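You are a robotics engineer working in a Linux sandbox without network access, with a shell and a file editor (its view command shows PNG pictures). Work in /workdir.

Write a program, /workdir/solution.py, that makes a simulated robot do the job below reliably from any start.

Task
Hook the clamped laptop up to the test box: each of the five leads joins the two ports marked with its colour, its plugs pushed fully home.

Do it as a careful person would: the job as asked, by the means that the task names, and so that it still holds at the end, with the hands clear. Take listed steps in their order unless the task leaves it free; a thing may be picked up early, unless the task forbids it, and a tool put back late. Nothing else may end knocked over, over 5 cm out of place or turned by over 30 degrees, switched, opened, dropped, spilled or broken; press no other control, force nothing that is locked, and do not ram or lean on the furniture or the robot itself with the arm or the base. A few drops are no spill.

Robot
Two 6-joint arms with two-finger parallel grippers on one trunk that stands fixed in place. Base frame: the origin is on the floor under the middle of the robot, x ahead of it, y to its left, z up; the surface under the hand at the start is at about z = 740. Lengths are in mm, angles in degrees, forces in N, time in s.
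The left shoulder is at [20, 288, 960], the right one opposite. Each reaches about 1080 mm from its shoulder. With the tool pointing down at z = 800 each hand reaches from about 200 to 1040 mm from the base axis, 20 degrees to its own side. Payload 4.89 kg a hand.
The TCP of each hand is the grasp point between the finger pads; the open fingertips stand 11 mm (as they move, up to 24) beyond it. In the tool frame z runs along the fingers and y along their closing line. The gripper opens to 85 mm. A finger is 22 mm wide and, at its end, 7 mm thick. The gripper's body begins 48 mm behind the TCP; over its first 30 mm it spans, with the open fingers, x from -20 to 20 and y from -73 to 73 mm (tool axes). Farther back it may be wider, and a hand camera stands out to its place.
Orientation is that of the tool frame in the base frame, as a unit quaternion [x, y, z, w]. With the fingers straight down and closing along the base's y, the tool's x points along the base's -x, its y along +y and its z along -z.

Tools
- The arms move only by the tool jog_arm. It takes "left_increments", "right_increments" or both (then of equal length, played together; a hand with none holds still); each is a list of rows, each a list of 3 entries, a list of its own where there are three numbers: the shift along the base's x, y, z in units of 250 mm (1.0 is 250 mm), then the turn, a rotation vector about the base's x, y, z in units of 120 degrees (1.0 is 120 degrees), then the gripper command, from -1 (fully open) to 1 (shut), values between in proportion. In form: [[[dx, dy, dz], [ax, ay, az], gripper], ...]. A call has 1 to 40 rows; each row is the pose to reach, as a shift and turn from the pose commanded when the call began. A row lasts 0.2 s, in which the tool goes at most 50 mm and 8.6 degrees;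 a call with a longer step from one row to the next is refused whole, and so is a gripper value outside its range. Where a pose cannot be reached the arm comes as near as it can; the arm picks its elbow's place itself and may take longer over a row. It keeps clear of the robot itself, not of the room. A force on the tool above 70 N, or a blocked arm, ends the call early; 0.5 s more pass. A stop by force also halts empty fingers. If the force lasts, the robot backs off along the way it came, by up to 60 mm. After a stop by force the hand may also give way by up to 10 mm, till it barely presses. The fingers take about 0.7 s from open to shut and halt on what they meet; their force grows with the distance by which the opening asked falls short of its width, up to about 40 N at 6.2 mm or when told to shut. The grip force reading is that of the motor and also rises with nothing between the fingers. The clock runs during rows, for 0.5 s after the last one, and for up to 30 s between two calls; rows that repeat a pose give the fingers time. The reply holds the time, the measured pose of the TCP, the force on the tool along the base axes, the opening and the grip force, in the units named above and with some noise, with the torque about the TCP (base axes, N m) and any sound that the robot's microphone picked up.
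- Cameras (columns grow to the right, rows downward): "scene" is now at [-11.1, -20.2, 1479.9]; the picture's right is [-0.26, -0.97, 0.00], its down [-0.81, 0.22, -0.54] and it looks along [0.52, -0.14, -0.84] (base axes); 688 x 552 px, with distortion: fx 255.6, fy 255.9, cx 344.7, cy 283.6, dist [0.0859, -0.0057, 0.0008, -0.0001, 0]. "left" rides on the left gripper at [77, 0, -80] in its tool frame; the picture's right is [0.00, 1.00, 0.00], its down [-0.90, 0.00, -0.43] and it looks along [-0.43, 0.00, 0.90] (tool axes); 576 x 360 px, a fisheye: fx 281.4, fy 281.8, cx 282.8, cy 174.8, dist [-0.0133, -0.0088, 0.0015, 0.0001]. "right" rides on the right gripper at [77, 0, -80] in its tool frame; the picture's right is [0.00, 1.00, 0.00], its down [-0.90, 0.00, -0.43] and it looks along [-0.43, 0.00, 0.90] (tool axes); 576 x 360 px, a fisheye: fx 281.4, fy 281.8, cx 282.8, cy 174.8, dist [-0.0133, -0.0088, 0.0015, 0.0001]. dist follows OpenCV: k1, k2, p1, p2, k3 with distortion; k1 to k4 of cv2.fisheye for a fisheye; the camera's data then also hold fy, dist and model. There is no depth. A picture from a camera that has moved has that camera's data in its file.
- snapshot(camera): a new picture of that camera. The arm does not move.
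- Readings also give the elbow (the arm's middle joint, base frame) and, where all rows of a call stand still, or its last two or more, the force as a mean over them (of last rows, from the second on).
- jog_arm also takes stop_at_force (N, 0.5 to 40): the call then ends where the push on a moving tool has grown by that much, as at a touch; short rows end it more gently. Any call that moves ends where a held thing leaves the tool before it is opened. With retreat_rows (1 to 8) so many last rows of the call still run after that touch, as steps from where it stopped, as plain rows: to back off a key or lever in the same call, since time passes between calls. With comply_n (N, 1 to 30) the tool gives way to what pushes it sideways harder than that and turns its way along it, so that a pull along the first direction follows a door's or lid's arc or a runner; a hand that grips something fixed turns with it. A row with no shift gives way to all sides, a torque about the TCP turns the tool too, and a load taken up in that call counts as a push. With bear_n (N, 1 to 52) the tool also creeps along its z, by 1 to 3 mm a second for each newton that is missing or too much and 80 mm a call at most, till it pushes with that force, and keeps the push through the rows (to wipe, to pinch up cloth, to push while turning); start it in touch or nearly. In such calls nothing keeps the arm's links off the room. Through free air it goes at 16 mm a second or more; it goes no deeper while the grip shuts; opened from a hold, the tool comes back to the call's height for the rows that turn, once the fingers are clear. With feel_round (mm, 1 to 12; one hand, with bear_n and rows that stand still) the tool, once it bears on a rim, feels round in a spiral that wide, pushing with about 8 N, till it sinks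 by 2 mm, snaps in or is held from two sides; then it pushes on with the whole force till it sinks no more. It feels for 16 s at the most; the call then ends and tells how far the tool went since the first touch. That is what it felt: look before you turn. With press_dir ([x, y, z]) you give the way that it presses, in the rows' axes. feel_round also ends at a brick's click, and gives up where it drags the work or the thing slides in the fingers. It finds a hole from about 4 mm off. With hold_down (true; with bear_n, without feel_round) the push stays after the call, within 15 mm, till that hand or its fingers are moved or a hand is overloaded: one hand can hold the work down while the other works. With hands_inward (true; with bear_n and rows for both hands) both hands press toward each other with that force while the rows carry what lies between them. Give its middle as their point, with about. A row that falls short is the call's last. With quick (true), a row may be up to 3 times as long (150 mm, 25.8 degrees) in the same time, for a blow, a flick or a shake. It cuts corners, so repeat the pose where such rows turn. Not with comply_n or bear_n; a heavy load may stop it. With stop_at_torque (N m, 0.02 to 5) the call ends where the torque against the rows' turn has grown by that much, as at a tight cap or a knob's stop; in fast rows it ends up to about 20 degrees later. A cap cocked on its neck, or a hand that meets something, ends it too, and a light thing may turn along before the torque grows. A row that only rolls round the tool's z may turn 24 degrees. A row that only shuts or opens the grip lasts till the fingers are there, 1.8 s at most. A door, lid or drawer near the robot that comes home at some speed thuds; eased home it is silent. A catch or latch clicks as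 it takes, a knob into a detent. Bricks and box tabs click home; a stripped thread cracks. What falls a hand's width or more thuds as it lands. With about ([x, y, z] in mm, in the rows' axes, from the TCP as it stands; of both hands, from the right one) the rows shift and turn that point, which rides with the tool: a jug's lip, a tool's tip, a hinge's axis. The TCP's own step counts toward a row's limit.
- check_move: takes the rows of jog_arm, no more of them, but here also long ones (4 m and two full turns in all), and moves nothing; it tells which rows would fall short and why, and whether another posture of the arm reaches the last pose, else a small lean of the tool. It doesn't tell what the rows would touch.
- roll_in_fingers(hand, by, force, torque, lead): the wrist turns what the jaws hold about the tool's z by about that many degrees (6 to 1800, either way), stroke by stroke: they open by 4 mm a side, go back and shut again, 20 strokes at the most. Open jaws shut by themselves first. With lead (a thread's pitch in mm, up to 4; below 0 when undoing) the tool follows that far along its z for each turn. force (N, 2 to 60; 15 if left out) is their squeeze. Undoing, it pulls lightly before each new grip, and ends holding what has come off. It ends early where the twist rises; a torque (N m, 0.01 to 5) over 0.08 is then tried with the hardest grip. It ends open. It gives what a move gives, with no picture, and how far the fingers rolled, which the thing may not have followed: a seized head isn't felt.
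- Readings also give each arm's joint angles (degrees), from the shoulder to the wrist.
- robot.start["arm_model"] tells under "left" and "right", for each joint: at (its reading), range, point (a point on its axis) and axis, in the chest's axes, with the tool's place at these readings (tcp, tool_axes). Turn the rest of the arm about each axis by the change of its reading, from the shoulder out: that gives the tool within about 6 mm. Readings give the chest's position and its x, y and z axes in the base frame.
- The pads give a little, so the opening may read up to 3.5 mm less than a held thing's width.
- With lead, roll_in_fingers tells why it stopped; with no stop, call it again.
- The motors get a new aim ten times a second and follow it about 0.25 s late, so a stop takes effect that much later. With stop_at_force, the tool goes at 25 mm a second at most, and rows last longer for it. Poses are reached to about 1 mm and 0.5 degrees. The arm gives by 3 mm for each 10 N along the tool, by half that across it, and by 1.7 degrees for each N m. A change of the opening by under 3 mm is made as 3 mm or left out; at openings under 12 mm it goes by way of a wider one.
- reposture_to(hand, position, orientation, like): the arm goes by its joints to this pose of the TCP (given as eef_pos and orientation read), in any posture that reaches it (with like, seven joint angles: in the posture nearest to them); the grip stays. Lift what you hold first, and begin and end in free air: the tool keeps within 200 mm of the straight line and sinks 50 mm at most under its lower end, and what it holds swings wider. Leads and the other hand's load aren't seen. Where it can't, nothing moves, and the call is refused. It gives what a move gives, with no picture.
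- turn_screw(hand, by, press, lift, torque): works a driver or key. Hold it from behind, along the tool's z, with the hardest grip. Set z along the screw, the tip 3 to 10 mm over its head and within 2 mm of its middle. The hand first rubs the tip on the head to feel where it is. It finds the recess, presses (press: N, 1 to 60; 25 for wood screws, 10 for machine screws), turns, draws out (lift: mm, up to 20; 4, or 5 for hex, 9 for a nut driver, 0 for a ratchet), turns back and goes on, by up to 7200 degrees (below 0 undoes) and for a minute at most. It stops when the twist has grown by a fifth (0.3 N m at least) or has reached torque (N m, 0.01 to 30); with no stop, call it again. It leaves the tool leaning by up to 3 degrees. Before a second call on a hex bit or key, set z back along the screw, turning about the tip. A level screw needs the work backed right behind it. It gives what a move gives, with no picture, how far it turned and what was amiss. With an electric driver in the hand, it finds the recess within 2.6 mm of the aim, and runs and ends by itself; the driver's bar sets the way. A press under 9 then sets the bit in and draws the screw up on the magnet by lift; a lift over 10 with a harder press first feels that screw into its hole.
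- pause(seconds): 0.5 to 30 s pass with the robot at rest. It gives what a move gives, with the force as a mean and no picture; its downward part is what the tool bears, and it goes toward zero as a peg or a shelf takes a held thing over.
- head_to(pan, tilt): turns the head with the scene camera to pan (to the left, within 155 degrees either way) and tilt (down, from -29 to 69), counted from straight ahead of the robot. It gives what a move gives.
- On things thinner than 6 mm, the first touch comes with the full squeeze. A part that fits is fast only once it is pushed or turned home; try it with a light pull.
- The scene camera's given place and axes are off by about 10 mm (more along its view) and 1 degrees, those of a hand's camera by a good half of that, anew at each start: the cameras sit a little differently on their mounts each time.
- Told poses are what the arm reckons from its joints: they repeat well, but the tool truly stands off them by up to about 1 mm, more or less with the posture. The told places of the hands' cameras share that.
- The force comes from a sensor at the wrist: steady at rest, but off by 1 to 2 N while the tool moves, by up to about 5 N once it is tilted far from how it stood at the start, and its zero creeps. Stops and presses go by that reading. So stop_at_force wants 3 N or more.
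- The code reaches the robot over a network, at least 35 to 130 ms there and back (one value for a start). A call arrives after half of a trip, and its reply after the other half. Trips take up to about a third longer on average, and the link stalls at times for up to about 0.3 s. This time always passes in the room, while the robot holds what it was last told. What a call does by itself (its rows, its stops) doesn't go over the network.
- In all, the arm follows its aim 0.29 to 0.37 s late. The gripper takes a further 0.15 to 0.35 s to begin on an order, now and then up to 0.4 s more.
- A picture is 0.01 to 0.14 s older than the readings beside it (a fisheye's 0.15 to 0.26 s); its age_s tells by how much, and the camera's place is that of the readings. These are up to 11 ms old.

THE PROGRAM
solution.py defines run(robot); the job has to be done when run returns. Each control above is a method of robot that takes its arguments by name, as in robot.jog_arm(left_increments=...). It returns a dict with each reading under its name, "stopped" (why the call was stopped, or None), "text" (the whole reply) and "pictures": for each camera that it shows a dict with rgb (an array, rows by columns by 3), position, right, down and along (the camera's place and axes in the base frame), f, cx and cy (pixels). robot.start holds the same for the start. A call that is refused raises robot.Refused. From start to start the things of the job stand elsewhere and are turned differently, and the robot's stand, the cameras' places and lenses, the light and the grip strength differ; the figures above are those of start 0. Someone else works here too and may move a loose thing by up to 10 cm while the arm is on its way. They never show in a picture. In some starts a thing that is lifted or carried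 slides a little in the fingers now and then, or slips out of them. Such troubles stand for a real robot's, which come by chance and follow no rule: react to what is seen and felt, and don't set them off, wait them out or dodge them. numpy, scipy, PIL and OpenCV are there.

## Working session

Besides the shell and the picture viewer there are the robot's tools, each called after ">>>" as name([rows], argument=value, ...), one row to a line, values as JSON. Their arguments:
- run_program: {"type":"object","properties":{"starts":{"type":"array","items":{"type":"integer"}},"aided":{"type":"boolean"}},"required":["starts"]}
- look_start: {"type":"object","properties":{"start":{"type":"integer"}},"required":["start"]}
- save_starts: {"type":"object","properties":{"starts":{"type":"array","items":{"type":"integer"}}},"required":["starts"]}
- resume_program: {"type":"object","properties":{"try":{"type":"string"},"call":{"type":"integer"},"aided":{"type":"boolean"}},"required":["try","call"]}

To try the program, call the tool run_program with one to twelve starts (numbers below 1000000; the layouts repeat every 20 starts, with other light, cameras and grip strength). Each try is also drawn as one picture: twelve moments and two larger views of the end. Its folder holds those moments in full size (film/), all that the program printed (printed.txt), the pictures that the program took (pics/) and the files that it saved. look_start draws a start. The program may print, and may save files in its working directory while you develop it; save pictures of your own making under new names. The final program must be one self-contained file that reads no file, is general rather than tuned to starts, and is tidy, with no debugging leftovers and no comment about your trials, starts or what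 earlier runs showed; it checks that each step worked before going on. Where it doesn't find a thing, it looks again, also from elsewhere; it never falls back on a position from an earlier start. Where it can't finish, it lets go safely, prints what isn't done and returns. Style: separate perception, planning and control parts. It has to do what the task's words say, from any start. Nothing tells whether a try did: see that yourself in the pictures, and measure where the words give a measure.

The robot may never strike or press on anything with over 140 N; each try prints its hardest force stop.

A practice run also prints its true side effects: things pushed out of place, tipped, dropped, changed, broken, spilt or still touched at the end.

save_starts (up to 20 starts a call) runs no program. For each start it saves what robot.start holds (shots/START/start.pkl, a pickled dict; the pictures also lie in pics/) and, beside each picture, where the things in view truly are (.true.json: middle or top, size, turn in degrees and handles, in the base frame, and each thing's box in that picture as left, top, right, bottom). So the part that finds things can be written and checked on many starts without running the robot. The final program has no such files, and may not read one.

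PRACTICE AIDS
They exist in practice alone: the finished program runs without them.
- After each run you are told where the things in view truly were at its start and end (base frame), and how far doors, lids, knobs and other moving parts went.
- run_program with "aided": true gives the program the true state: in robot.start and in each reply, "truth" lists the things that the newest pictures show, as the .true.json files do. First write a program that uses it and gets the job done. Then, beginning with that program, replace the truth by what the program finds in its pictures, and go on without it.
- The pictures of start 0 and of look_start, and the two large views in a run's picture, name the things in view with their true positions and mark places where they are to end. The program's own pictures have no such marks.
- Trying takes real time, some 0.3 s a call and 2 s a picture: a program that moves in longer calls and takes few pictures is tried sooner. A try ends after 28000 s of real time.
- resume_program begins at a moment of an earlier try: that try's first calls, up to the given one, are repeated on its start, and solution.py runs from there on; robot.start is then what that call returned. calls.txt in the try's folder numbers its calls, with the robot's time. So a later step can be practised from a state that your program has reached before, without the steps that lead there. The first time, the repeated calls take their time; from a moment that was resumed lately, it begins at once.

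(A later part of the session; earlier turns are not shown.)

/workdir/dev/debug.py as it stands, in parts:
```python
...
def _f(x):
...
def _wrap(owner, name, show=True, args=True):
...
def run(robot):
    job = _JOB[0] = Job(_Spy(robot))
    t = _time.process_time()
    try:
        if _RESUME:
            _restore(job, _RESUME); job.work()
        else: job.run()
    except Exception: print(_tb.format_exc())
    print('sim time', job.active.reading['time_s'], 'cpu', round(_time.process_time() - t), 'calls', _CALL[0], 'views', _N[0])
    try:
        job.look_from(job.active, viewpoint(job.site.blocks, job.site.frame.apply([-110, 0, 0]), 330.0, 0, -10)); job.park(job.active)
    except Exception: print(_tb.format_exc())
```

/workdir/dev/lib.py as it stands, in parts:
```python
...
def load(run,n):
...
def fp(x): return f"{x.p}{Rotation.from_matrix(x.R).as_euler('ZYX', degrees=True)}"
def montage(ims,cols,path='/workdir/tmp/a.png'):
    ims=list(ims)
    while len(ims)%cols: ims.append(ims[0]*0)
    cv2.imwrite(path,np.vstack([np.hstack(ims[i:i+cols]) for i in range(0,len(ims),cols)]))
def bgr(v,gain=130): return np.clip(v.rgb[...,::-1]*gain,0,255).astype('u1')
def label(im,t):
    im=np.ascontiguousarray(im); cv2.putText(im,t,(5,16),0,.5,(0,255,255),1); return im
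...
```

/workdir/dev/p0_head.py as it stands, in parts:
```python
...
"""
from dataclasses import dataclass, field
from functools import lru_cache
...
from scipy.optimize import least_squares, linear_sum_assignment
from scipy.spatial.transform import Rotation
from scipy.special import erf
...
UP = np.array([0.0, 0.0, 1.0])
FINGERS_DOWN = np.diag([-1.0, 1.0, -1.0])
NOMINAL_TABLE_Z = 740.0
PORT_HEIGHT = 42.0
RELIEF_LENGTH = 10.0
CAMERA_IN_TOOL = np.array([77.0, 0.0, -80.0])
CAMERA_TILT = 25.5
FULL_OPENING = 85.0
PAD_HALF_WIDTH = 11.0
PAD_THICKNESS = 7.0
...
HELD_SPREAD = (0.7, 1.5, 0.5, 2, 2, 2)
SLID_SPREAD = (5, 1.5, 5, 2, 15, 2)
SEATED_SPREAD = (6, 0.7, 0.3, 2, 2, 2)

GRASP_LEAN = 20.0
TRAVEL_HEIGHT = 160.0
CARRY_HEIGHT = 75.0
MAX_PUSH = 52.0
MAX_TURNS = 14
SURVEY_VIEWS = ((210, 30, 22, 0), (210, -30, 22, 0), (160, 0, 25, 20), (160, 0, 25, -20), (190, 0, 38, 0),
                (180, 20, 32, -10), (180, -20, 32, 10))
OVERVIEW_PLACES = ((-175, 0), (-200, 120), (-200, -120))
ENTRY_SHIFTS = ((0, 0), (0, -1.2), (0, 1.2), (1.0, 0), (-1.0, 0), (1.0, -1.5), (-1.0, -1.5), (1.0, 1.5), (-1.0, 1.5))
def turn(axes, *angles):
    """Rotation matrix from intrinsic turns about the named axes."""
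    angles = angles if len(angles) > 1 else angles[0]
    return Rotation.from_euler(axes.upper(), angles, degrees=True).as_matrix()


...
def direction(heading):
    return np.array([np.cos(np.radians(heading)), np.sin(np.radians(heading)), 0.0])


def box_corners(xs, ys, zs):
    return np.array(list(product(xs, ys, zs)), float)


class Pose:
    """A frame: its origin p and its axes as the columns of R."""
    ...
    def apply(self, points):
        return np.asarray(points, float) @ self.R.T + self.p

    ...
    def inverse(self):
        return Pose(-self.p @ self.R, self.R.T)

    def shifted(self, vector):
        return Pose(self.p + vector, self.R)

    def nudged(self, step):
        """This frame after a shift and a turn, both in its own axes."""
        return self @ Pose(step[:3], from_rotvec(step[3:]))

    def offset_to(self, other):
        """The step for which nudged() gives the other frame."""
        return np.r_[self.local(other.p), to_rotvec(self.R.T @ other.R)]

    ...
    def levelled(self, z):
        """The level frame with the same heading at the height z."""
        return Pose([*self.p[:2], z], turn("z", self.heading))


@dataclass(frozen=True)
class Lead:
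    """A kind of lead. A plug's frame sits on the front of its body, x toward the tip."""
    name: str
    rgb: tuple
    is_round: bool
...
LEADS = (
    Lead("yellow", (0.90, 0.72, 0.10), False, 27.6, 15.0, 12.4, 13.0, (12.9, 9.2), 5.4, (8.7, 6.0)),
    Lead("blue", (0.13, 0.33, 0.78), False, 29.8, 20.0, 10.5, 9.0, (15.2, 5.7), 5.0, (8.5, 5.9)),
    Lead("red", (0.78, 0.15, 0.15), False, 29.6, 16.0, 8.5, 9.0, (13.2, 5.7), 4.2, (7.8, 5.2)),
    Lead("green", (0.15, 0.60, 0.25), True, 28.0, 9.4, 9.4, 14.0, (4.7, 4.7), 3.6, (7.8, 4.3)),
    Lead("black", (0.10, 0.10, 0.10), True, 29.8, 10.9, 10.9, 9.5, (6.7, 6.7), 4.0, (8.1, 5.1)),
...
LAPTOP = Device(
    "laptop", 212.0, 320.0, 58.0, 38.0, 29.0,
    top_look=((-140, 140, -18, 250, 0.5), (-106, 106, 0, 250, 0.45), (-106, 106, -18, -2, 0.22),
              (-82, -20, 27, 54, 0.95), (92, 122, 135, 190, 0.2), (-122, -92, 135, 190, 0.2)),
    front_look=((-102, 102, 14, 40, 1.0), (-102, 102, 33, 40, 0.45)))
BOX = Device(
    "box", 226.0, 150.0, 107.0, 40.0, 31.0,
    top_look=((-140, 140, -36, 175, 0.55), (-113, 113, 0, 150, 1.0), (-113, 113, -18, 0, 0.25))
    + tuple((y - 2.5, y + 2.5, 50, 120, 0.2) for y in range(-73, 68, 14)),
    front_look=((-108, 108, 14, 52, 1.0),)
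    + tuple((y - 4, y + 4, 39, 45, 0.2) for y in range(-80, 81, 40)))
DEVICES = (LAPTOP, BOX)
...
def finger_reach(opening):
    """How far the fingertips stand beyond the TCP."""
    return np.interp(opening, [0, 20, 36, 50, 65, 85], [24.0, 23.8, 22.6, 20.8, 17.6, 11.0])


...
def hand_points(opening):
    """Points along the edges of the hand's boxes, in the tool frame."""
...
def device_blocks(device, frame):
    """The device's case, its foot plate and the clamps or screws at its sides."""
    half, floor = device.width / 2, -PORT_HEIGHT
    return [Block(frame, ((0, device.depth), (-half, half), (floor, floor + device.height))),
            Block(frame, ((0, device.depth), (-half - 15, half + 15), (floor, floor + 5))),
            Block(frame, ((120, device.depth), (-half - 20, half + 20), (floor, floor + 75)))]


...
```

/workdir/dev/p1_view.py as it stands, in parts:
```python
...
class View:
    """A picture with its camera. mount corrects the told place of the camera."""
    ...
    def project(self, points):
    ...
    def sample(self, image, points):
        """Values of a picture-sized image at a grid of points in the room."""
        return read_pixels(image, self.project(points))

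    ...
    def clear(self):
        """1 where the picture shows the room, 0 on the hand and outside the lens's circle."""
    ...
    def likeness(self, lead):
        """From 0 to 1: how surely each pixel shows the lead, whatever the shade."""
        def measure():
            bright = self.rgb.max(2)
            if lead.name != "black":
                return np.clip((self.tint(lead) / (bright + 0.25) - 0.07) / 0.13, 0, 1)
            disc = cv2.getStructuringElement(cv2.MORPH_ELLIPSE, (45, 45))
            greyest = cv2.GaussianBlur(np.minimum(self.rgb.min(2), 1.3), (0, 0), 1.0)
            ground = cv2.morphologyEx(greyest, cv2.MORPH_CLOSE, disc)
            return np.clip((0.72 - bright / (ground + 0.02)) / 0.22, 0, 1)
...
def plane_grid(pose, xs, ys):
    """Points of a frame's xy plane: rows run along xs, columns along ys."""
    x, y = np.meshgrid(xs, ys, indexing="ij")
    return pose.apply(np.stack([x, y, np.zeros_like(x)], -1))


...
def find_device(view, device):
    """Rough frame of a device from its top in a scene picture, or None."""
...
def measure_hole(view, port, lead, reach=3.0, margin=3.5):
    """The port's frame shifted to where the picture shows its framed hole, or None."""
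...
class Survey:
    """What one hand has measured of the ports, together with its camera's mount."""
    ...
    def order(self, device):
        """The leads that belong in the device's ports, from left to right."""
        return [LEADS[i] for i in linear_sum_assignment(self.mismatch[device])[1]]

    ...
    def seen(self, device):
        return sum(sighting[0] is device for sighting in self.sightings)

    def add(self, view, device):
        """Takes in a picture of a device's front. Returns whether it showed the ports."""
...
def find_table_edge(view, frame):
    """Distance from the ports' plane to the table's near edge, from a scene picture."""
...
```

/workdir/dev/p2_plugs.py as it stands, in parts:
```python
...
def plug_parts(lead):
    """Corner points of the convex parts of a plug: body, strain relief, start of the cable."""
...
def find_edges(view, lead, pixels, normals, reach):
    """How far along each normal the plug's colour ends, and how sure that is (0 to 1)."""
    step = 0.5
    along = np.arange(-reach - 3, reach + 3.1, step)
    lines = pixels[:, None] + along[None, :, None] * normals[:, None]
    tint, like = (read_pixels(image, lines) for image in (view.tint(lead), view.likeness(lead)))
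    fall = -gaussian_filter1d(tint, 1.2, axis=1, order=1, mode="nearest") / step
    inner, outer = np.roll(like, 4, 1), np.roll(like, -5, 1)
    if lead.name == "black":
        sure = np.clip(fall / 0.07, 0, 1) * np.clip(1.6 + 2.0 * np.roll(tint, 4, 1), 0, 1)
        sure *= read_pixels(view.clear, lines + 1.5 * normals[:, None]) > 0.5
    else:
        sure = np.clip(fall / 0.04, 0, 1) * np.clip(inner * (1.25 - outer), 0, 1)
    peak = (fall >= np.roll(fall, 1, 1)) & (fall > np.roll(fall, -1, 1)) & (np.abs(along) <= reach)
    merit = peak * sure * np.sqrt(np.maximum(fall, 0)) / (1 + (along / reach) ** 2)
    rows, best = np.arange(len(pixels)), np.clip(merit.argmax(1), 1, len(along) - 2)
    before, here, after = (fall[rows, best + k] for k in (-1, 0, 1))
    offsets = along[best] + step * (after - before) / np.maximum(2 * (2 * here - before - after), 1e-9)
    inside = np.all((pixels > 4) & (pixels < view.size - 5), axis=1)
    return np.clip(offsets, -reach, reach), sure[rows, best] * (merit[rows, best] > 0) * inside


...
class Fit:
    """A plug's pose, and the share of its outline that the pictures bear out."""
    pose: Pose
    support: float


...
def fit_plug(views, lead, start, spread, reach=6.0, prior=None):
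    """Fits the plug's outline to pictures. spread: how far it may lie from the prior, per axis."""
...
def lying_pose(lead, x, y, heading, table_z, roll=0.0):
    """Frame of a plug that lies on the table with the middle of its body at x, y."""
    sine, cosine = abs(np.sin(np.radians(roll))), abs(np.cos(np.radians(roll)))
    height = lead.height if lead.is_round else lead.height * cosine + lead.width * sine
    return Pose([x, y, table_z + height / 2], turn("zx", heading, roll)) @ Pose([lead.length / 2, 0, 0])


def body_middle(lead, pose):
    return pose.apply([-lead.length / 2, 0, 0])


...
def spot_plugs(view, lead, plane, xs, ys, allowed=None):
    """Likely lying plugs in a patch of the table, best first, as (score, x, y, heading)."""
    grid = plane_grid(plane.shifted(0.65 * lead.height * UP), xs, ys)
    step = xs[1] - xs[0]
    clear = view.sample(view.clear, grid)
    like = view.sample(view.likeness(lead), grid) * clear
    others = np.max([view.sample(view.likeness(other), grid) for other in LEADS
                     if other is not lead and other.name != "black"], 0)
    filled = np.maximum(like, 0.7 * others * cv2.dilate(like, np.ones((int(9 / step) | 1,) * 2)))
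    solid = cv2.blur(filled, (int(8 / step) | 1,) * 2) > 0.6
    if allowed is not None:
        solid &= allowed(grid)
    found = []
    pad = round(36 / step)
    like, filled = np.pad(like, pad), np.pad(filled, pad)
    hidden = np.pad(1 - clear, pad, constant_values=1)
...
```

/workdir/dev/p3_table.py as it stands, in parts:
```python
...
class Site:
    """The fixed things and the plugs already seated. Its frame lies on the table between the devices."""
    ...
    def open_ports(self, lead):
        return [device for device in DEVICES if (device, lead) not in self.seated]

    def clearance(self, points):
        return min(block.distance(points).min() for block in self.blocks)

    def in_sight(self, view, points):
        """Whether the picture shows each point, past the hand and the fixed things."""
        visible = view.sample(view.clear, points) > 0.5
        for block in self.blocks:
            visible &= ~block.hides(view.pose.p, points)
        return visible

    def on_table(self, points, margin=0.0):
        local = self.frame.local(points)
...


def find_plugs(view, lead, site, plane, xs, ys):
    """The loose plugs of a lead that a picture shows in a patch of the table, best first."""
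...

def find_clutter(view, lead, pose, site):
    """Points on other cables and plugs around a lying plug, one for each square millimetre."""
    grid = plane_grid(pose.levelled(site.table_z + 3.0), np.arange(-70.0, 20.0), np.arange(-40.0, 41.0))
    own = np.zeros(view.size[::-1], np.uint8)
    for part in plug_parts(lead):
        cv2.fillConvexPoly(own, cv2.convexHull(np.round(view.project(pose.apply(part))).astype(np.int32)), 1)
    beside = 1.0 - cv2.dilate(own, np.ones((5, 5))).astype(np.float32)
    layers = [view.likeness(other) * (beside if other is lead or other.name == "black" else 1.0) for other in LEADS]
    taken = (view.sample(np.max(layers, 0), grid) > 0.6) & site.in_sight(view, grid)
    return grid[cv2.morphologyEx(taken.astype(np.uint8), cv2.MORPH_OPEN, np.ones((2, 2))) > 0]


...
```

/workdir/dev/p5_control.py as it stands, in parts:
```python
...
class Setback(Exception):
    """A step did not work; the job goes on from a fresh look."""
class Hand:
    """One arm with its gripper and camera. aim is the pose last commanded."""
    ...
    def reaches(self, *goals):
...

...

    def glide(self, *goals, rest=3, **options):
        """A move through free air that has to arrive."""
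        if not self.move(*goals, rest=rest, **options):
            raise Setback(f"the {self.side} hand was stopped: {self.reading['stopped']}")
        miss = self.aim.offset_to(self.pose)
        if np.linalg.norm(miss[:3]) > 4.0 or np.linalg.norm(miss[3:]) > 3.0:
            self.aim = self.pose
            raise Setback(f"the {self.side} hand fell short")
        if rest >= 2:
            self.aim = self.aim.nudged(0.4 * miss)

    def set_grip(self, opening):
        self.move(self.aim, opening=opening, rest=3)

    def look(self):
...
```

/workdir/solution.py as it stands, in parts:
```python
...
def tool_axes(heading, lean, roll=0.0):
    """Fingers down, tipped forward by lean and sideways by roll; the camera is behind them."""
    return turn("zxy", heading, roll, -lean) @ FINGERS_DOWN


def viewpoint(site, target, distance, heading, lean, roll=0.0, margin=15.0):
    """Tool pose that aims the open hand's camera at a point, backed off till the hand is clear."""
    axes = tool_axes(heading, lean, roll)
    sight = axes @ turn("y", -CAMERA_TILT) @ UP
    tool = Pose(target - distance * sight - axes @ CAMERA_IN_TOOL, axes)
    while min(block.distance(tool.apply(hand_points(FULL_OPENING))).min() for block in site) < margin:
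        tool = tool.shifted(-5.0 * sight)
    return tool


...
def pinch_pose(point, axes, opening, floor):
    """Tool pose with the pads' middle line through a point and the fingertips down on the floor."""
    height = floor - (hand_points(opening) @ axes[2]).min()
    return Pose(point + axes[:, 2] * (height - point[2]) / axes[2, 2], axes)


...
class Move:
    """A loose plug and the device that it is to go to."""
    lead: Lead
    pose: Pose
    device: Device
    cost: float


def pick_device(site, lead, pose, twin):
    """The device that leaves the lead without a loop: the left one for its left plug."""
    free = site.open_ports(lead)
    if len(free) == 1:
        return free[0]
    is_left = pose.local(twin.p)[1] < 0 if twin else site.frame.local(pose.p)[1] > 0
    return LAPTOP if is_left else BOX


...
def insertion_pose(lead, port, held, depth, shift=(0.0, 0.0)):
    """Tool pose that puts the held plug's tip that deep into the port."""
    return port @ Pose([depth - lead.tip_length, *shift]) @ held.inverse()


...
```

```bash
cd /workdir; python - <<'E'
s=open('dev/p3_table.py').read()
a=s.index('def find_clutter')
s=s[:a]+'''def trace_cable(view, lead, pose, site, length=220.0):
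    """Level frames along a lying plug's cable, TRACE_STEP apart, each facing the plug."""
    height = site.table_z + lead.cable / 2 + 1.0
    frame = (pose @ Pose([-lead.length - RELIEF_LENGTH, 0, 0])).levelled(height)
    ridge = cv2.GaussianBlur(view.likeness(lead) * view.clear, (0, 0),
                             1.5 * view.focal[0] / np.linalg.norm(frame.p - view.pose.p))
    bends = np.arange(-36.0, 36.1, 3.0)
    rays = -np.arange(3.0, 13.0)[:, None] * np.array([direction(bend) for bend in bends])[:, None]
    frames, last_seen = [], 0
    while len(frames) * TRACE_STEP < length and (len(frames) - last_seen) * TRACE_STEP < 24.0:
        scores = view.sample(ridge, frame.apply(rays)).mean(1) - 0.1 * (bends / 30.0) ** 2
        frame = frame @ Pose(R=turn("z", bends[scores.argmax()])) @ Pose([-TRACE_STEP, 0, 0])
        frames.append(frame)
        if view.sample(ridge, frame.p[None, None])[0, 0] > 0.4 and site.in_sight(view, frame.p[None, None])[0, 0]:
            last_seen = len(frames)
    return frames[:last_seen]


@dataclass
class Litter:
    """The points of the table that leads cover, the area of each, and whose they are."""
    points: np.ndarray
    owners: np.ndarray
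    area: float

    def of(self, leads):
        keep = np.isin(self.owners, [LEADS.index(lead) for lead in leads])
        return Litter(self.points[keep], self.owners[keep], self.area)

    def without(self, view, lead, pose, trace):
        """What is left when a plug and its traced cable are taken away."""
        own = np.zeros(view.size[::-1], np.uint8)
        parts = [pose.apply(part) for part in plug_parts(lead)[:2]]
        parts += [frame.apply(box_corners((-TRACE_STEP, 2 * TRACE_STEP), (-4, 4), (0,))) for frame in trace]
        for part in parts:
            cv2.fillConvexPoly(own, cv2.convexHull(np.round(view.project(part)).astype(np.int32)), 1)
        if not len(self.points):
            return self
        covered = view.sample(cv2.dilate(own, np.ones((5, 5))), self.points[:, None])[:, 0] > 0
        keep = ~(covered & np.isin(self.owners, [LEADS.index(lead), LEADS.index(BLACK)]))
        return Litter(self.points[keep], self.owners[keep], self.area)


def find_litter(view, site, plane, xs, ys):
    grid = plane_grid(plane.shifted(3.0 * UP), xs, ys)
    layers = np.array([view.sample(view.likeness(lead), grid) * (0.9 if lead is BLACK else 1.0) for lead in LEADS])
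    taken = (layers.max(0) > 0.6) & site.in_sight(view, grid) & site.on_table(grid, 8.0)
    return Litter(grid[taken], layers.argmax(0)[taken], (xs[1] - xs[0]) ** 2)


def find_held(view, lead, expected):
    """The plug between the fingers, and whether it has slid from where it is expected."""
    steady = fit_plug([view], lead, expected, HELD_SPREAD, reach=4.0)
    loose = [fit_plug([view], lead, expected.nudged([x, 0, z, 0, pitch, 0]), SLID_SPREAD, reach=8.0)
             for x, z, pitch in ((0, 0, 0), (0, -4, 0), (-5, 0, 0), (0, 2, -15))]
    best = max(loose, key=lambda fit: fit.support)
    return (best, True) if best.support > steady.support + 0.15 else (steady, False)


def seated_gap(view, lead, port):
    """Gap between a port and the body of the plug in it, or None if it shows no plug."""
    fits = [fit_plug([view], lead, port @ Pose([-gap, 0, 0]), SEATED_SPREAD, reach=4.0) for gap in (0, 5, 10)]
    best = max(fits, key=lambda fit: fit.support)
    return -port.local(best.pose.p)[0] if best.support > 0.45 else None


'''
open('dev/p3_table.py','w').write(s)
s=open('dev/p0_head.py').read()
s=s.replace(''')


@dataclass(frozen=True)
class Device''',''')
BLACK = LEADS[-1]


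@dataclass(frozen=True)
class Device''')
s=s.replace('GRASP_LEAN = 20.0','TRACE_STEP = 4.0\n\nGRASP_LEAN = 13.0').replace('MAX_TURNS = 14','MAX_TURNS = 20')
s=s.replace('OVERVIEW_PLACES = ((-175, 0), (-200, 120), (-200, -120))','OVERVIEW_PLACES = ((-85, 0), (-170, 130), (-170, -130))')
s=s.replace('from scipy.spatial.transform','from scipy.spatial import cKDTree\nfrom scipy.spatial.transform')
open('dev/p0_head.py','w').write(s)
for f in ('dev/p1_view.py','dev/p2_plugs.py'):
    s=open(f).read()
    s=s.replace('lead.name == "black"','lead is BLACK').replace('lead.name != "black"','lead is not BLACK').replace('other.name != "black"','other is not BLACK')
    open(f,'w').write(s)
E
cat > dev/p4_plan.py <<'E'
# =============================================================================
# Planning
# =============================================================================

def tool_axes(heading, lean, roll=0.0):
    """Fingers down, tipped forward by lean and sideways by roll; the camera is behind them."""
    return turn("zxy", heading, roll, -lean) @ FINGERS_DOWN


def viewpoint(blocks, target, distance, axes, margin=15.0):
    """Tool pose that aims the open hand's camera at a point, backed off till the hand is clear."""
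    sight = axes @ turn("y", -CAMERA_TILT) @ UP
    tool = Pose(target - distance * sight - axes @ CAMERA_IN_TOOL, axes)
    while min(block.distance(tool.apply(hand_points(FULL_OPENING))).min() for block in blocks) < margin:
        tool = tool.shifted(-5.0 * sight)
    return tool


@dataclass
class Grasp:
    """A way to pinch a lead, back mm behind the front of the plug's body.

    Only a firm grasp will do for plugging in; the others serve to tug the plug elsewhere.
    """
    tool: Pose
    opening: float
    back: float
    is_firm: bool
    cost: float


def pinch_pose(point, axes, opening, floor):
    """Tool pose with the pads' middle line through a point and the fingertips down on the floor."""
    height = floor - (hand_points(opening) @ axes[2]).min()
    return Pose(point + axes[:, 2] * (height - point[2]) / axes[2, 2], axes)


def litter_under(tool, opening, litter):
    """Area of the litter that the fingers would land on or sweep up."""
    local = tool.local(litter.points)
    along = np.clip((PAD_HALF_WIDTH + 2.0 - np.abs(local[:, 0])) / 2.0, 0, 1)
    across = np.clip((opening / 2 + PAD_THICKNESS + 1.0 - np.abs(local[:, 1])) / 1.5, 0, 1)
    return litter.area * float(along @ across)


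def best_pinch(places, thickness, gaps, tilt, litter, site):
    """The cheapest pinch with one tilt of the hand among (back, frame) places, or None."""
    flip, lean, roll = tilt
    grasps = []
    for (back, frame), gap in product(places, gaps):
        opening = thickness + 2 * gap
        tool = pinch_pose(frame.p, tool_axes(frame.heading + flip, lean, roll), opening, site.table_z)
        cost = LITTER_COST * litter_under(tool, opening, litter) + 12.0 / gap + 0.3 * abs(back - places[0][0])
        grasps.append(Grasp(tool, opening, back, False, cost))
    return next((grasp for grasp in sorted(grasps, key=lambda grasp: grasp.cost)
                 if site.clearance(grasp.tool.apply(hand_points(grasp.opening))) > 2.0), None)


def firm_grasps(lead, pose, litter, site):
    """Grasps by the flanks that leave the front of the plug free."""
    places = [(back, pose @ Pose([-back, 0, 0])) for back in (15.5, 18.0, 21.0, 24.0)]
    grasps = []
    for lean, roll in ((GRASP_LEAN, 0), (GRASP_LEAN, 5), (GRASP_LEAN, -5), (GRASP_LEAN + 10, 0)):
        grasp = best_pinch(places, lead.width, (7.0, 5.0, 3.5, 2.3), (0, lean, roll), litter, site)
        if grasp:
            grasps.append(replace(grasp, is_firm=True, cost=grasp.cost + abs(roll) + 0.5 * (lean - GRASP_LEAN)))
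    return sorted(grasps, key=lambda grasp: grasp.cost)


def tugging_grasps(lead, pose, trace, litter, site):
    """Pinches on the plug's body or along its cable, with the hand tilted any way that holds."""
    body = [(back, pose @ Pose([-back, 0, 0])) for back in (16.0, 22.0, 10.0)]
    cable = [(lead.length + RELIEF_LENGTH + TRACE_STEP * (i + 1), frame) for i, frame in enumerate(trace)
             if i % 2 and site.on_table(frame.p, 25.0)]
    grip_height = lead.height / 2 - 1.0 if lead.is_round else lead.height - 4.0
    grasps = []
    for flip, lean in ((0, 0), (0, 25), (0, -20), (180, 0)):
        options = [(body, lead.width, [gap for gap in (7.0, 4.0, 2.3) if grip_height
                                       > (lead.width + gap + PAD_THICKNESS) * np.sin(np.radians(abs(roll)))], roll)
                   for roll in (0, -10, 10, -17, 17)]
        options += [(cable[i:i + 3], lead.cable, (8.0, 5.0), 0) for i in range(0, len(cable), 3)]
        for places, thickness, gaps, roll in options:
            grasp = best_pinch(places, thickness, gaps, (flip, lean, roll), litter, site)
            if grasp:
                extra = 0.15 * grasp.back + 0.4 * abs(roll) + 0.2 * abs(lean) + 0.04 * flip
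                grasps.append(replace(grasp, cost=grasp.cost + extra))
    return grasps


def free_shifts(lead, pose, tool, litter, site, pull=None):
    """Level shifts that bring a plug on the table to a free spot, best first.

    tool is the hand that holds it. If it holds the cable, it can only go about the way of pull.
    """
    others = litter.of([other for other in LEADS if other is not lead])
    tree = cKDTree(np.vstack([others.points, site.frame.p]))
    anchors = [site.survey.port(device, lead).p for device in DEVICES if (device, lead) in site.seated]
    spine = pose.apply([[x, 0, 0] for x in (lead.tip_length, -6, -16, -26)])
    hand = pinch_pose(spine[2], tool_axes(pose.heading, GRASP_LEAN), 30.0, site.table_z).apply(hand_points(30.0))
    carried = np.vstack([tool.apply(hand_points(10.0)), spine]) + TUG_LIFT * UP
    tightest = min(site.clearance(carried) - 0.5, 8.0)
    ranked = []
    for distance, heading in product((45, 70, 95, 120, 150, 190), range(0, 360, 20)):
        shift = distance * direction(heading)
        if pull is not None and shift @ pull < 0.25 * distance or not site.on_table(spine + shift, 50.0).all():
            continue
        room = tree.query(spine[1:] + shift)[0].min() - lead.width / 2
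        cost = 0.05 * distance + max(28.0 - room, 0.0) + 0.3 * max(NEAREST_EASY_X - (spine[2] + shift)[0], 0.0)
        cost += sum(0.5 * max(np.linalg.norm(spine[2] + shift - anchor) - SLACK_RADIUS, 0.0) for anchor in anchors)
        ranked.append((cost, shift))
    return (shift for _, shift in sorted(ranked, key=lambda entry: entry[0])
            if site.clearance(hand + shift) > 15.0 and site.frame.local(spine + shift)[:, 0].max() < -55.0
            and all(site.clearance(carried + share * shift) > tightest for share in (0.1, 0.25, 0.5, 0.75, 1.0)))


@dataclass
class Move:
    """A loose plug and the device that it is to go to."""
    lead: Lead
    pose: Pose
    device: Device
    cost: float


def pick_device(site, lead, pose, twin):
    """The device that leaves the lead without a loop: the left one for its left plug."""
    free = site.open_ports(lead)
    if len(free) == 1:
        return free[0]
    is_left = pose.local(twin.p)[1] < 0 if twin else site.frame.local(pose.p)[1] > 0
    return LAPTOP if is_left else BOX


def rank_moves(view, site, plugs, litter):
    """Costs for the loose plugs: begun leads and plugs near the ports go first, covered ones later."""
    moves = []
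    for lead, fits in plugs.items():
        movable = litter.of([other for other in plugs if other is not lead])
        for fit in fits:
            grasps = firm_grasps(lead, fit.pose, movable.without(view, lead, fit.pose, []), site)
            twin = next((other.pose for other in fits if other is not fit), None)
            cost = -0.1 * site.frame.local(body_middle(lead, fit.pose))[0] + 20.0 * len(site.open_ports(lead))
            cost += min(0.2 * grasps[0].cost, 20.0) if grasps else 2.0
            moves.append(Move(lead, fit.pose, pick_device(site, lead, fit.pose, twin), cost))
    return moves


def squared_hold(held):
    """A plug's frame in the tool once the pads have centred it and turned it parallel."""
    ahead = held.R[:, 0] * [1, 0, 1] / np.linalg.norm(held.R[::2, 0])
    return Pose(held.p * [1, 0, 1], np.column_stack([ahead, [0, 1, 0], np.cross(ahead, [0, 1, 0])]))


def upright_hold(lead, held):
    """A plug's frame in the tool; a round plug's roll is chosen to keep the hand upright."""
    if not lead.is_round:
        return held
    ahead = held.R[:, 0]
    up = np.cross(ahead, [0.0, 1.0, 0.0])
    up /= np.linalg.norm(up)
    return Pose(held.p, np.column_stack([ahead, np.cross(up, ahead), up]))


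def insertion_pose(lead, port, held, depth, shift=(0.0, 0.0)):
    """Tool pose that puts the held plug's tip that deep into the port."""
    return port @ Pose([depth - lead.tip_length, *shift]) @ held.inverse()


E
cat > dev/p6_job.py <<'E'
class Job:
    """The whole task, step by step."""

    def __init__(self, robot):
        self.robot = robot
        self.hands = [Hand(robot, "left"), Hand(robot, "right")]
        self.active = None
        self.site = None
        self.litter = None
        self.middle = np.array([600.0, 0.0, NOMINAL_TABLE_Z])
        self.attempts = []
        self.tugs = dict.fromkeys(LEADS, 0)

    # ---- Getting about ----

    def route(self, hand, goal):
        return hand.route(goal, self.middle[2] + TRAVEL_HEIGHT)

    def park(self, hand):
        place = [480.0, self.middle[1] / 2 + hand.sign * 490.0, self.middle[2] + 290.0]
        hand.glide(*self.route(hand, Pose(place, FINGERS_DOWN)), opening=FULL_OPENING, rest=0)

    def use(self, hand):
        if self.active not in (None, hand):
            self.park(self.active)
        self.active = hand

    def look_from(self, hand, tools):
        """A picture from the first of the tool poses that the arm can take."""
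        self.use(hand)
        tool = next((tool for tool in tools if hand.reaches(*self.route(hand, tool))), None)
        if tool is None:
            raise Setback(f"the {hand.side} hand cannot get to its viewpoint")
        hand.glide(*self.route(hand, tool), opening=FULL_OPENING)
        return hand.look()

    def look_down(self, hand, target, distance, headings):
        return self.look_from(hand, (viewpoint(self.site.blocks, target, distance, tool_axes(heading, -CAMERA_TILT))
                                     for heading in headings))

    # ---- Finding the ports ----

    def find_devices(self):
        for hand in self.hands:
            self.park(hand)
        for pan, tilt in ((0, 52), (-15, 58), (15, 58), (0, 40)):
            self.robot.head_to(pan=pan, tilt=tilt)
            view = View(self.robot.snapshot(camera="scene")["pictures"]["scene"])
            frames = {device: find_device(view, device) for device in DEVICES}
            if all(frames.values()):
                middle = Pose((frames[LAPTOP].p + frames[BOX].p) / 2, frames[BOX].R)
                self.middle = middle.p - PORT_HEIGHT * UP
                return frames, find_table_edge(view, middle)
        raise Setback("the laptop and the box were not both found")

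    def survey_ports(self, hand, frames):
        self.use(hand)
        survey = hand.survey = Survey(frames)
        for device in DEVICES:
            for distance, heading, lean, roll in SURVEY_VIEWS:
                if survey.seen(device) < 4:
                    frame = survey.frames[device]
                    blocks = [block for other in DEVICES for block in device_blocks(other, survey.frames[other])]
                    tool = viewpoint(blocks, frame.p, distance, tool_axes(frame.heading + heading, lean, roll),
                                     15.0 if survey.seen(device) > 1 else 30.0)
                    hand.glide(*([tool] if survey.seen(device) else self.route(hand, tool)))
                    survey.add(hand.look(), device)
            if survey.seen(device) < 3:
                raise Setback(f"the ports of the {device.name} were not made out")

    def prepare(self):
        frames, edge = self.find_devices()
        for hand in self.hands[::-1]:
            self.survey_ports(hand, frames)
            frames = hand.survey.frames
        self.site = Site(self.hands[0].survey, edge)

    # ---- Choosing a plug ----

    def tries_at(self, lead, pose):
        return sum(other is lead and np.linalg.norm(place - pose.p) < 15.0 for other, place in self.attempts)

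    def choose(self):
        site = self.site
        xs, ys = np.arange(-400.0, 150.0, 2.0), np.arange(-560.0, 560.0, 2.0)
        for x, y in OVERVIEW_PLACES:
            view = self.look_down(self.active, site.frame.apply([x, y, 0]), 385.0, [0.0, -30.0, 30.0])
            plugs = {lead: find_plugs(view, lead, site, site.frame, xs, ys)[:len(site.open_ports(lead))]
                     for lead in LEADS if site.open_ports(lead)}
            self.litter = find_litter(view, site, site.frame, xs, ys)
            moves = rank_moves(view, site, plugs, self.litter)
            if moves:
                return min(moves, key=lambda move: move.cost + 15.0 * self.tries_at(move.lead, move.pose))
        raise Setback("no loose plug was found")

    def hand_for(self, move):
        """The hand whose wrist suits the plug's heading, unless only the other one reaches it."""
        heading, side = move.pose.heading, self.site.frame.local(move.pose.p)[1]
        liking = side / 600.0 - np.sin(np.radians(heading))
        hands = sorted(self.hands, key=lambda hand: -hand.sign * liking)
        tool = pinch_pose(body_middle(move.lead, move.pose), tool_axes(heading, GRASP_LEAN), 30.0, self.site.table_z)
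        for hand in hands:
            self.use(hand)
            if hand.reaches(*self.route(hand, tool)):
                return hand
        return hands[self.tries_at(move.lead, move.pose) % 2]

    # ---- Taking it ----

    def examine(self, hand, lead, pose):
        """A look straight down on the plug. Returns the picture and the plug's frame."""
        span = np.arange(-130.0, 130.0, 2.0)
        for _ in range(3):
            target = pose.apply([-lead.length, 0, 0])
            view = self.look_down(hand, target, 185.0, [share * pose.heading for share in (1.0, 0.7, 0.4, 0.0)])
            fits = find_plugs(view, lead, self.site, Pose([*target[:2], self.site.table_z]), span, span)
            if not fits:
                break
            last, pose = pose, min(fits, key=lambda fit: np.linalg.norm(fit.pose.p - pose.p)).pose
            if np.linalg.norm(pose.p - last.p) < 30.0:
                return view, pose
        raise Setback(f"the {lead.name} plug is not where it was seen")

    def pick_grasp(self, hand, lead, pose, view):
        """The cheapest grasp that the arm can reach; tugging gets dearer each time."""
        site = self.site
        trace = trace_cable(view, lead, pose, site)
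        litter = find_litter(view, site, pose.levelled(site.table_z), np.arange(-200.0, 30.0), np.arange(-140.0, 140.0))
        litter = litter.without(view, lead, pose, trace)
        firm = firm_grasps(lead, pose, litter, site)
        tug_cost = TUG_COST * (1 + self.tugs[lead])
        if firm and firm[0].cost < tug_cost and hand.reaches(*self.route(hand, firm[0].tool)):
            return firm[0]
        grasps = firm + [replace(grasp, cost=grasp.cost + tug_cost)
                         for grasp in tugging_grasps(lead, pose, trace, litter, site)]
        for grasp in sorted(grasps, key=lambda grasp: grasp.cost):
            if hand.reaches(*self.route(hand, grasp.tool)):
                return grasp
        raise Setback(f"the {lead.name} plug cannot be grasped where it lies")

    def hover_over(self, hand, grasp, opening):
        above = grasp.tool.shifted(45.0 * UP)
        hand.glide(*hand.route(above, min(hand.aim.p[2], self.site.table_z + TRAVEL_HEIGHT)), opening=opening)

    def pinch(self, hand, grasp):
        """Comes down to a touch and shuts the fingers. Returns how far above the table they stopped."""
        hand.move(grasp.tool.shifted(22.0 * UP), grasp.tool.shifted(-2.5 * UP), opening=grasp.opening,
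                  step=4.0, stop_at_force=4.0)
        height = hand.pose.p[2] - grasp.tool.p[2]
        hand.set_grip(0.0)
        return height

    def take(self, hand, lead, pose, view, grasp):
        """Picks the plug up by its flanks. Returns its frame in the tool and whether the hold is true."""
        self.hover_over(hand, grasp, grasp.opening + 14.0)
        fit = fit_plug([view, hand.look()], lead, pose, (3, 3, 2, 10, 4, 6), reach=5.0)
        if fit.support < 0.45:
            raise Setback(f"the {lead.name} plug has moved")
        change = fit.pose.levelled(0.0) @ pose.levelled(0.0).inverse()
        height = self.pinch(hand, replace(grasp, tool=change @ grasp.tool))
        misfit = hand.opening - lead.width
        if not -3.5 < misfit < 2.5:
            raise Setback(f"the fingers did not close on the {lead.name} plug")
        held = hand.pose.inverse() @ fit.pose
        return squared_hold(held), misfit < 0.9 and height < fit.pose.p[2] - self.site.table_z - 2.0

    def tug(self, hand, lead, pose, grasp):
        """Drags a plug that cannot be grasped firmly where it lies to a free spot."""
        self.tugs[lead] += 1
        by_cable = grasp.back > lead.length
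        pull = np.array([0.0, 1.0, 0.0]) @ grasp.tool.R.T @ turn("z", 90).T if by_cable else None
        if by_cable:
            pull *= np.sign(pull @ (grasp.tool.p - pose.p))
        shift = next(free_shifts(lead, pose, grasp.tool, self.litter, self.site, pull), None)
        if shift is None:
            raise Setback(f"there is no room to move the {lead.name} plug to")
        self.hover_over(hand, grasp, grasp.opening)
        self.pinch(hand, grasp)
        if hand.opening < 1.5:
            raise Setback(f"the fingers missed the {lead.name} lead")
        self.set_down(hand, hand.aim.shifted(shift), TUG_LIFT)

    def set_down(self, hand, tool, lift):
        """Takes what is held to a tool pose on the table, at a height of lift, and lets go of it."""
        start = hand.aim.shifted(max(tool.p[2] + lift - hand.aim.p[2], 0.0) * UP)
        hand.move(start, tool.shifted(lift * UP), step=14.0, angle=5.0)
        hand.move(hand.aim.shifted((1.5 - lift) * UP), step=5.0, stop_at_force=5.0)
        hand.set_grip(hand.opening + 10.0)
        hand.move(hand.aim.shifted(50.0 * UP), step=20.0)

    def lay_aside(self, hand, lead, held):
        """Lays a plug that sits badly in the fingers on a free spot, to be picked up afresh."""
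        site = self.site
        plug = hand.aim @ held
        middle = site.frame.local(body_middle(lead, plug))
        x, y, _ = site.frame.apply([min(middle[0], -110.0), middle[1], 0])
        lying = lying_pose(lead, x, y, plug.heading, site.table_z)
        tool = lying @ held.inverse()
        shift = next(free_shifts(lead, lying, tool, self.litter, site), np.zeros(3))
        self.set_down(hand, tool.shifted(shift), max(hand.aim.p[2] - tool.p[2], TUG_LIFT))

    # ---- Plugging it in ----

    def bring(self, hand, lead, device, held):
        """Carries the plug to its port. Returns how it sits in the fingers by then."""
        port = hand.survey.port(device, lead)
        hover = insertion_pose(lead, port, held, -35.0, (0.0, CARRY_HEIGHT - PORT_HEIGHT))
        lifted = hand.aim.shifted((hover.p[2] - hand.aim.p[2]) * UP)
        room = min(-70.0 - self.site.frame.local(lifted.p)[0], 0.0)
        hand.glide(lifted, lifted.shifted(room * port.R[:, 0]), step=18.0, rest=0, exact=False)
        hand.glide(hover, insertion_pose(lead, port, held, -14.0), step=24.0, angle=5.5)
        view = hand.look()
        fit, has_slid = find_held(view, lead, view.tool @ held)
        if hand.opening < lead.width - 3.5:
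            raise Setback(f"the {lead.name} plug has slipped out")
        is_true = fit.support > 0.55 and hand.opening < lead.width + 0.9
        return upright_hold(lead, view.tool.inverse() @ fit.pose), is_true

    def push(self, hand, port, deepest):
        """Pushes toward the port in short steps. Returns "home", "blocked" at the rim or "stuck" inside."""
        start, idle, ahead = hand.aim, hand.force, port.R[:, 0]
        asked, gone, touch, outcome = 2.5, 0.0, None, None
        while outcome is None:
            asked += 3.0
            hand.move(start.shifted(asked * ahead), step=1.5, rest=2)
            last, gone, force = gone, (hand.pose.p - start.p) @ ahead, (idle - hand.force) @ ahead
            if touch is None and force > 3.0:
                touch = gone
            if hand.heard_snap:
                hand.move(start.shifted((asked + 2.0) * ahead), step=1.0, rest=1)
                outcome = "home"
            elif force > 13.0 and gone - last < 0.45 and gone - touch < 0.9 and gone < deepest - 4.0:
                outcome = "blocked"
            elif force > MAX_PUSH or gone > deepest + 3.0 or hand.reading["stopped"]:
                outcome = "stuck"
        hand.move(start.shifted(((hand.pose.p - start.p) @ ahead + 0.3) * ahead), step=4.0)
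        return outcome

    def release_at(self, hand, lead, port):
        """Lets go of a plug in its port. Returns the gap that is left, or None if it fell out."""
        hand.set_grip(lead.width + 9.0)
        hand.glide(hand.aim.shifted(42.0 * UP - 6.0 * port.R[:, 0]), step=14.0)
        return seated_gap(hand.look(), lead, port)

    def press_home(self, hand, lead, port, gap):
        """Shuts the fingers behind the body of a plug that is part way in, and pushes on its back."""
        plug = port @ Pose([-gap, 0, 0])
        behind = plug.apply([-lead.length - PAD_HALF_WIDTH - 1.5, 0, finger_reach(10.0) - 7.0])
        tool = Pose(behind, tool_axes(port.heading, 0.0))
        hand.glide(*hand.route(tool, tool.p[2] + 45.0), opening=lead.width + 9.0, step=15.0)
        hand.set_grip(0.0)
        outcome = self.push(hand, port, gap + 2.0)
        return outcome, self.release_at(hand, lead, port)

    def plug_in(self, hand, lead, device, held):
        port = hand.survey.port(device, lead)
        for shift in ENTRY_SHIFTS:
            hand.glide(insertion_pose(lead, port, held, -3.0, shift), step=6.0, angle=2.0, rest=2)
            outcome = self.push(hand, port, lead.tip_length + 3.0)
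            if outcome != "blocked":
                break
        else:
            hand.move(insertion_pose(lead, port, held, -25.0, (0, 25.0)), step=10.0)
            self.lay_aside(hand, lead, held)
            raise Setback(f"the {lead.name} plug did not go into the {device.name}")
        gap = self.release_at(hand, lead, port)
        if gap is not None and (outcome != "home" or gap > HOME_GAP):
            outcome, gap = self.press_home(hand, lead, port, max(gap, 0.0))
        if gap is None and outcome != "home":
            raise Setback(f"the {lead.name} plug did not stay in the {device.name}")
        self.site.seated.add((device, lead))

    def let_go(self, hand):
        """Opens the fingers low over the table if they are shut, and lifts the hand clear."""
        if hand.asked == 0.0:
            if hand.opening > 1.5 and hand.aim.p[2] > self.site.table_z + 45.0:
                room = min(-110.0 - self.site.frame.local(hand.aim.p)[0], 0.0)
                tool = hand.aim.shifted(room * self.site.frame.R[:, 0])
                lift = tool.p[2] - self.site.table_z - 27.0
                self.set_down(hand, tool.shifted(-lift * UP), lift)
            else:
                hand.set_grip(hand.opening + 10.0)
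        hand.move(hand.aim.shifted(max(self.middle[2] + TRAVEL_HEIGHT - hand.aim.p[2], 0.0) * UP), step=25.0)

    def connect_next(self):
        move = self.choose()
        lead, hand = move.lead, self.hand_for(move)
        self.attempts.append((lead, move.pose.p))
        view, pose = self.examine(hand, lead, move.pose)
        grasp = self.pick_grasp(hand, lead, pose, view)
        if not grasp.is_firm:
            return self.tug(hand, lead, pose, grasp)
        held, is_true = self.take(hand, lead, pose, view, grasp)
        if is_true:
            held, is_true = self.bring(hand, lead, move.device, held)
        if not is_true:
            return self.lay_aside(hand, lead, held)
        self.plug_in(hand, lead, move.device, held)

    def run(self):
        self.prepare()
        self.work()

    def work(self):
        for _ in range(MAX_TURNS):
            if len(self.site.seated) == 2 * len(LEADS):
                break
            try:
                self.connect_next()
            except Setback as setback:
                print("Setback:", setback)
                self.let_go(self.active)
        self.park(self.active)
        print("seated", len(self.site.seated))


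def run(robot):
    Job(robot).run()
E
python - <<'E'
s=open('/workdir/dev/p0_head.py').read()
s=s.replace('from dataclasses import dataclass, field','from dataclasses import dataclass, replace')
s=s.replace('MAX_PUSH = 52.0','''TUG_LIFT = 20.0
TUG_COST = 25.0
LITTER_COST = 2.0
NEAREST_EASY_X = 340.0
SLACK_RADIUS = 430.0
HOME_GAP = 1.2
MAX_PUSH = 52.0''')
open('/workdir/dev/p0_head.py','w').write(s)
s=open('/workdir/dev/p5_control.py').read()
s=s.replace("def glide(self, *goals, rest=3, **options):","def glide(self, *goals, rest=3, exact=True, **options):")
s=s.replace("if np.linalg.norm(miss[:3]) > 4.0 or np.linalg.norm(miss[3:]) > 3.0:","if exact and rest and (np.linalg.norm(miss[:3]) > 4.0 or np.linalg.norm(miss[3:]) > 3.0):")
s=s.replace("self.move(self.aim, opening=opening, rest=3)","self.move(self.aim, opening=opening, rest=1)")
open('/workdir/dev/p5_control.py','w').write(s)
s=open('/workdir/dev/debug.py').read()
s=s.replace("job.look_from(job.active, viewpoint(job.site.blocks, job.site.frame.apply([-110, 0, 0]), 330.0, 0, -10))","job.look_down(job.active, job.site.frame.apply([-85, 0, 0]), 385.0, [0.0])")
open('/workdir/dev/debug.py','w').write(s)
E
cat > dev/hooks.py <<'E'
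_VERBOSE = ('pinch', 'push', 'set_down', 'bring')
for _n in ('find_held', 'seated_gap'): _wrap(globals(), _n)
for _n in ('survey_ports', 'choose', 'hand_for', 'examine', 'pick_grasp', 'pinch', 'take', 'tug', 'set_down', 'lay_aside', 'bring', 'push', 'press_home', 'plug_in', 'let_go'):
    _wrap(Job, _n, args=_n not in ('push', 'hand_for', 'examine', 'pick_grasp', 'pinch', 'take'))
_fh = find_held
def find_held(view, lead, expected):
    a = fit_plug([view], lead, expected, HELD_SPREAD, reach=4.0); r = _fh(view, lead, expected)
    j = _JOB[0]; port = min((j.active.survey.port(d, lead) for d in DEVICES), key=lambda p: np.linalg.norm(p.p - expected.p))
    h = measure_hole(view, port, lead, 1.2, 1.6)
    print('   held: steady', expected.offset_to(a.pose), round(a.support, 2), 'chosen', expected.offset_to(r[0].pose), 'SLID' if r[1] else '', 'hole', h and port.local(h.p)[1:].round(2).tolist())
    return r
_prep = Job.prepare
def _prep2(s):
    _prep(s)
    for h in s.hands: print(h.side, 'mount', h.survey.mount.round(2).tolist(), [_f(f) for f in h.survey.frames.values()], 'err', round(h.survey.error, 2), [''.join(l.name[0] if l is not BLACK else 'k' for l in h.survey.order(d)) for d in DEVICES], 'edge', s.site.edge)
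Job.prepare = _prep2
E
cat > tmp/t7.py <<'E'
# plan offline on examine views:  t7.py run idx:lead ...
import sys,time; sys.path.insert(0,'/workdir/dev')
from lib import *
ims=[]
for a in sys.argv[2:]:
    n,l=a.split(':'); v=load(sys.argv[1],int(n)); lead=LN[l]; site=v.site; t=time.time()
    c=v.pose.p; span=np.arange(-130.,130,2)
    fits=find_plugs(v,lead,site,Pose([*c[:2],site.table_z]),span,span)
    print(n,l,[(fp(f.pose),round(f.support,2)) for f in fits])
    im=cv2.resize(bgr(v),None,fx=1.5,fy=1.5,interpolation=cv2.INTER_CUBIC); P=lambda p:((v.project(p)+.5)*1.5-.5).round().astype('i4')
    if fits:
        pose=min(fits,key=lambda f:np.linalg.norm(f.pose.p[:2]-c[:2])).pose
        trace=trace_cable(v,lead,pose,site)
        lit=find_litter(v,site,pose.levelled(site.table_z),np.arange(-200.,30),np.arange(-140.,140)).without(v,lead,pose,trace); t1=time.time()
        firm=firm_grasps(lead,pose,lit,site); t2=time.time(); tugs=sorted(tugging_grasps(lead,pose,trace,lit,site),key=lambda g:g.cost); t3=time.time()
        for g in firm[:2]+tugs[:4]: print('   ',g.is_firm,fp(Pose(g.tool.p,g.tool.R@FINGERS_DOWN)),g.opening,g.back,round(g.cost,1))
        print('   time',t1-t,t2-t1,t3-t2,len(tugs))
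        for p in P(lit.points[::3]): cv2.circle(im,tuple(p),0,(255,0,255),-1)
        for f in trace: cv2.circle(im,tuple(P(f.p)),2,(255,255,255),-1)
        for g,col in ((firm[:1],(0,255,0)),(tugs[:1],(0,128,255))):
            for g in g:
                for sg in (-1,1):
                    q=g.tool.apply([[x,sg*y,finger_reach(g.opening)] for x,y in ((-11,g.opening/2),(11,g.opening/2),(11,g.opening/2+7),(-11,g.opening/2+7))])
                    cv2.polylines(im,[P(q)],True,col,1)
    ims.append(label(im[::-1,::-1],a))
montage(ims,2)
E
python tmp/t7.py 9 17:yellow 27:green 32:yellow 37:green 46:black 50:red
```

```text
17 yellow [('[466.67 -38.34 745.96][-99.2   -0.29  -0.44]', np.float64(0.99)), ('[514.44 -46.32 745.85][-99.12  -0.18   2.68]', np.float64(0.99))]
    True [469.85 -18.71 764.86][-99.2 -13.    0. ] 29.0 15.5 1.7
    True [468.12 -18.   766.63][-100.35  -12.95    5.13] 29.0 15.5 6.7
    False [469.23 -22.54 762.97][-99.2   0.    0. ] 29.0 16.0 4.1
    False [472.79 -23.12 766.36][-99.2   0.  -10. ] 29.0 16.0 8.1
    False [465.66 -21.97 766.36][-99.2   0.   10. ] 29.0 16.0 8.1
    False [468.09 -29.54 765.34][-99.2  20.    0. ] 29.0 16.0 8.1
   time 0.37151503562927246 0.008067846298217773 0.03851509094238281 39
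27 green [('[387.39 -86.8  744.54][-65.38  -0.04   0.01]', np.float64(0.98)), ('[431.8  -67.23 744.45][-65.89  -0.33   0.05]', np.float64(0.97))]
    True [423.5  -48.68 765.26][-65.89 -13.    -0.  ] 23.4 15.5 1.7
    True [421.55 -49.14 766.8 ][-67.05 -12.95   5.13] 23.4 15.5 6.7
    False [425.26 -52.62 763.39][-65.89   0.     0.  ] 23.4 16.0 4.1
    False [428.44 -59.73 765.74][-65.89  20.     0.  ] 23.4 16.0 8.1
    False [413.01 -25.24 763.65][-65.89   0.     0.  ] 19.6 46.0 8.4
    False [421.17 -43.48 765.84][-65.89 -25.     0.  ] 23.4 16.0 9.1
   time 0.31583118438720703 0.013353109359741211 0.04232335090637207 32
32 yellow [('[540.44 -52.94 745.93][-63.79  -0.39  -0.03]', np.float64(0.99))]
    False [524.69 -36.17 767.8 ][-63.79   0.    17.  ] 23.0 22.0 14.9
    False [524.69 -36.17 767.8 ][116.21   0.   -17.  ] 23.0 22.0 22.1
   time 0.30352187156677246 0.05244112014770508 0.13345766067504883 2
37 green [('[387.95 -86.57 744.46][-60.5   -0.33   0.05]', np.float64(0.98))]
    True [377.95 -68.88 765.26][-60.5 -13.    0. ] 23.4 15.5 1.7
    True [376.05 -69.52 766.8 ][-61.65 -12.95   5.13] 23.4 15.5 6.7
    False [380.07 -72.64 763.39][-60.5   0.    0. ] 23.4 16.0 4.1
    False [383.9  -79.41 765.74][-60.5  20.    0. ] 23.4 16.0 8.1
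    False [365.48 -46.44 763.65][-63.5   0.    0. ] 19.6 46.0 8.4
    False [375.14 -63.93 765.84][-60.5 -25.    0. ] 23.4 16.0 9.1
   time 0.2642395496368408 0.008346080780029297 0.03871440887451172 32
46 black [('[ 457.18 -161.61  745.21][50.43 -0.09  0.03]', np.float64(0.87))]
    True [ 444.37 -177.11  765.16][ 50.43 -13.    -0.  ] 24.9 15.5 1.7
    True [ 445.58 -178.62  766.75][ 49.27 -12.95   5.13] 24.9 15.5 6.7
    False [ 446.99 -173.95  763.28][50.43  0.    0.  ] 24.9 16.0 4.1
    False [ 444.12 -171.58  766.3 ][ 50.43   0.   -10.  ] 24.9 16.0 8.1
    False [ 449.86 -176.32  766.3 ][50.43  0.   10.  ] 24.9 16.0 8.1
    False [ 451.73 -168.21  765.63][50.43 20.    0.  ] 24.9 16.0 8.1
   time 0.3000915050506592 0.010294675827026367 0.05118513107299805 40
50 red [('[ 282.28 -124.04  744.1 ][-105.14    0.02   -0.5 ]', np.float64(0.99)), ('[ 234.95 -112.62  743.94][-103.56   -0.61   -2.81]', np.float64(0.93))]
    True [ 287.57 -104.47  764.78][-105.14  -13.      0.  ] 30.0 15.5 1.7
    True [ 285.79 -103.53  766.6 ][-106.29  -12.95    5.13] 30.0 15.5 6.7
    False [ 286.46 -108.59  762.9 ][-105.14    0.      0.  ] 30.0 16.0 4.1
    False [ 284.45 -116.03  765.27][-105.14   20.      0.  ] 30.0 16.0 8.1
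    False [289.05 -99.01 765.39][-105.14  -25.      0.  ] 30.0 16.0 9.1
    False [ 286.46 -108.59  762.9 ][74.86  0.    0.  ] 30.0 16.0 11.3
   time 0.35625171661376953 0.00975942611694336 0.03965401649475098 32
```

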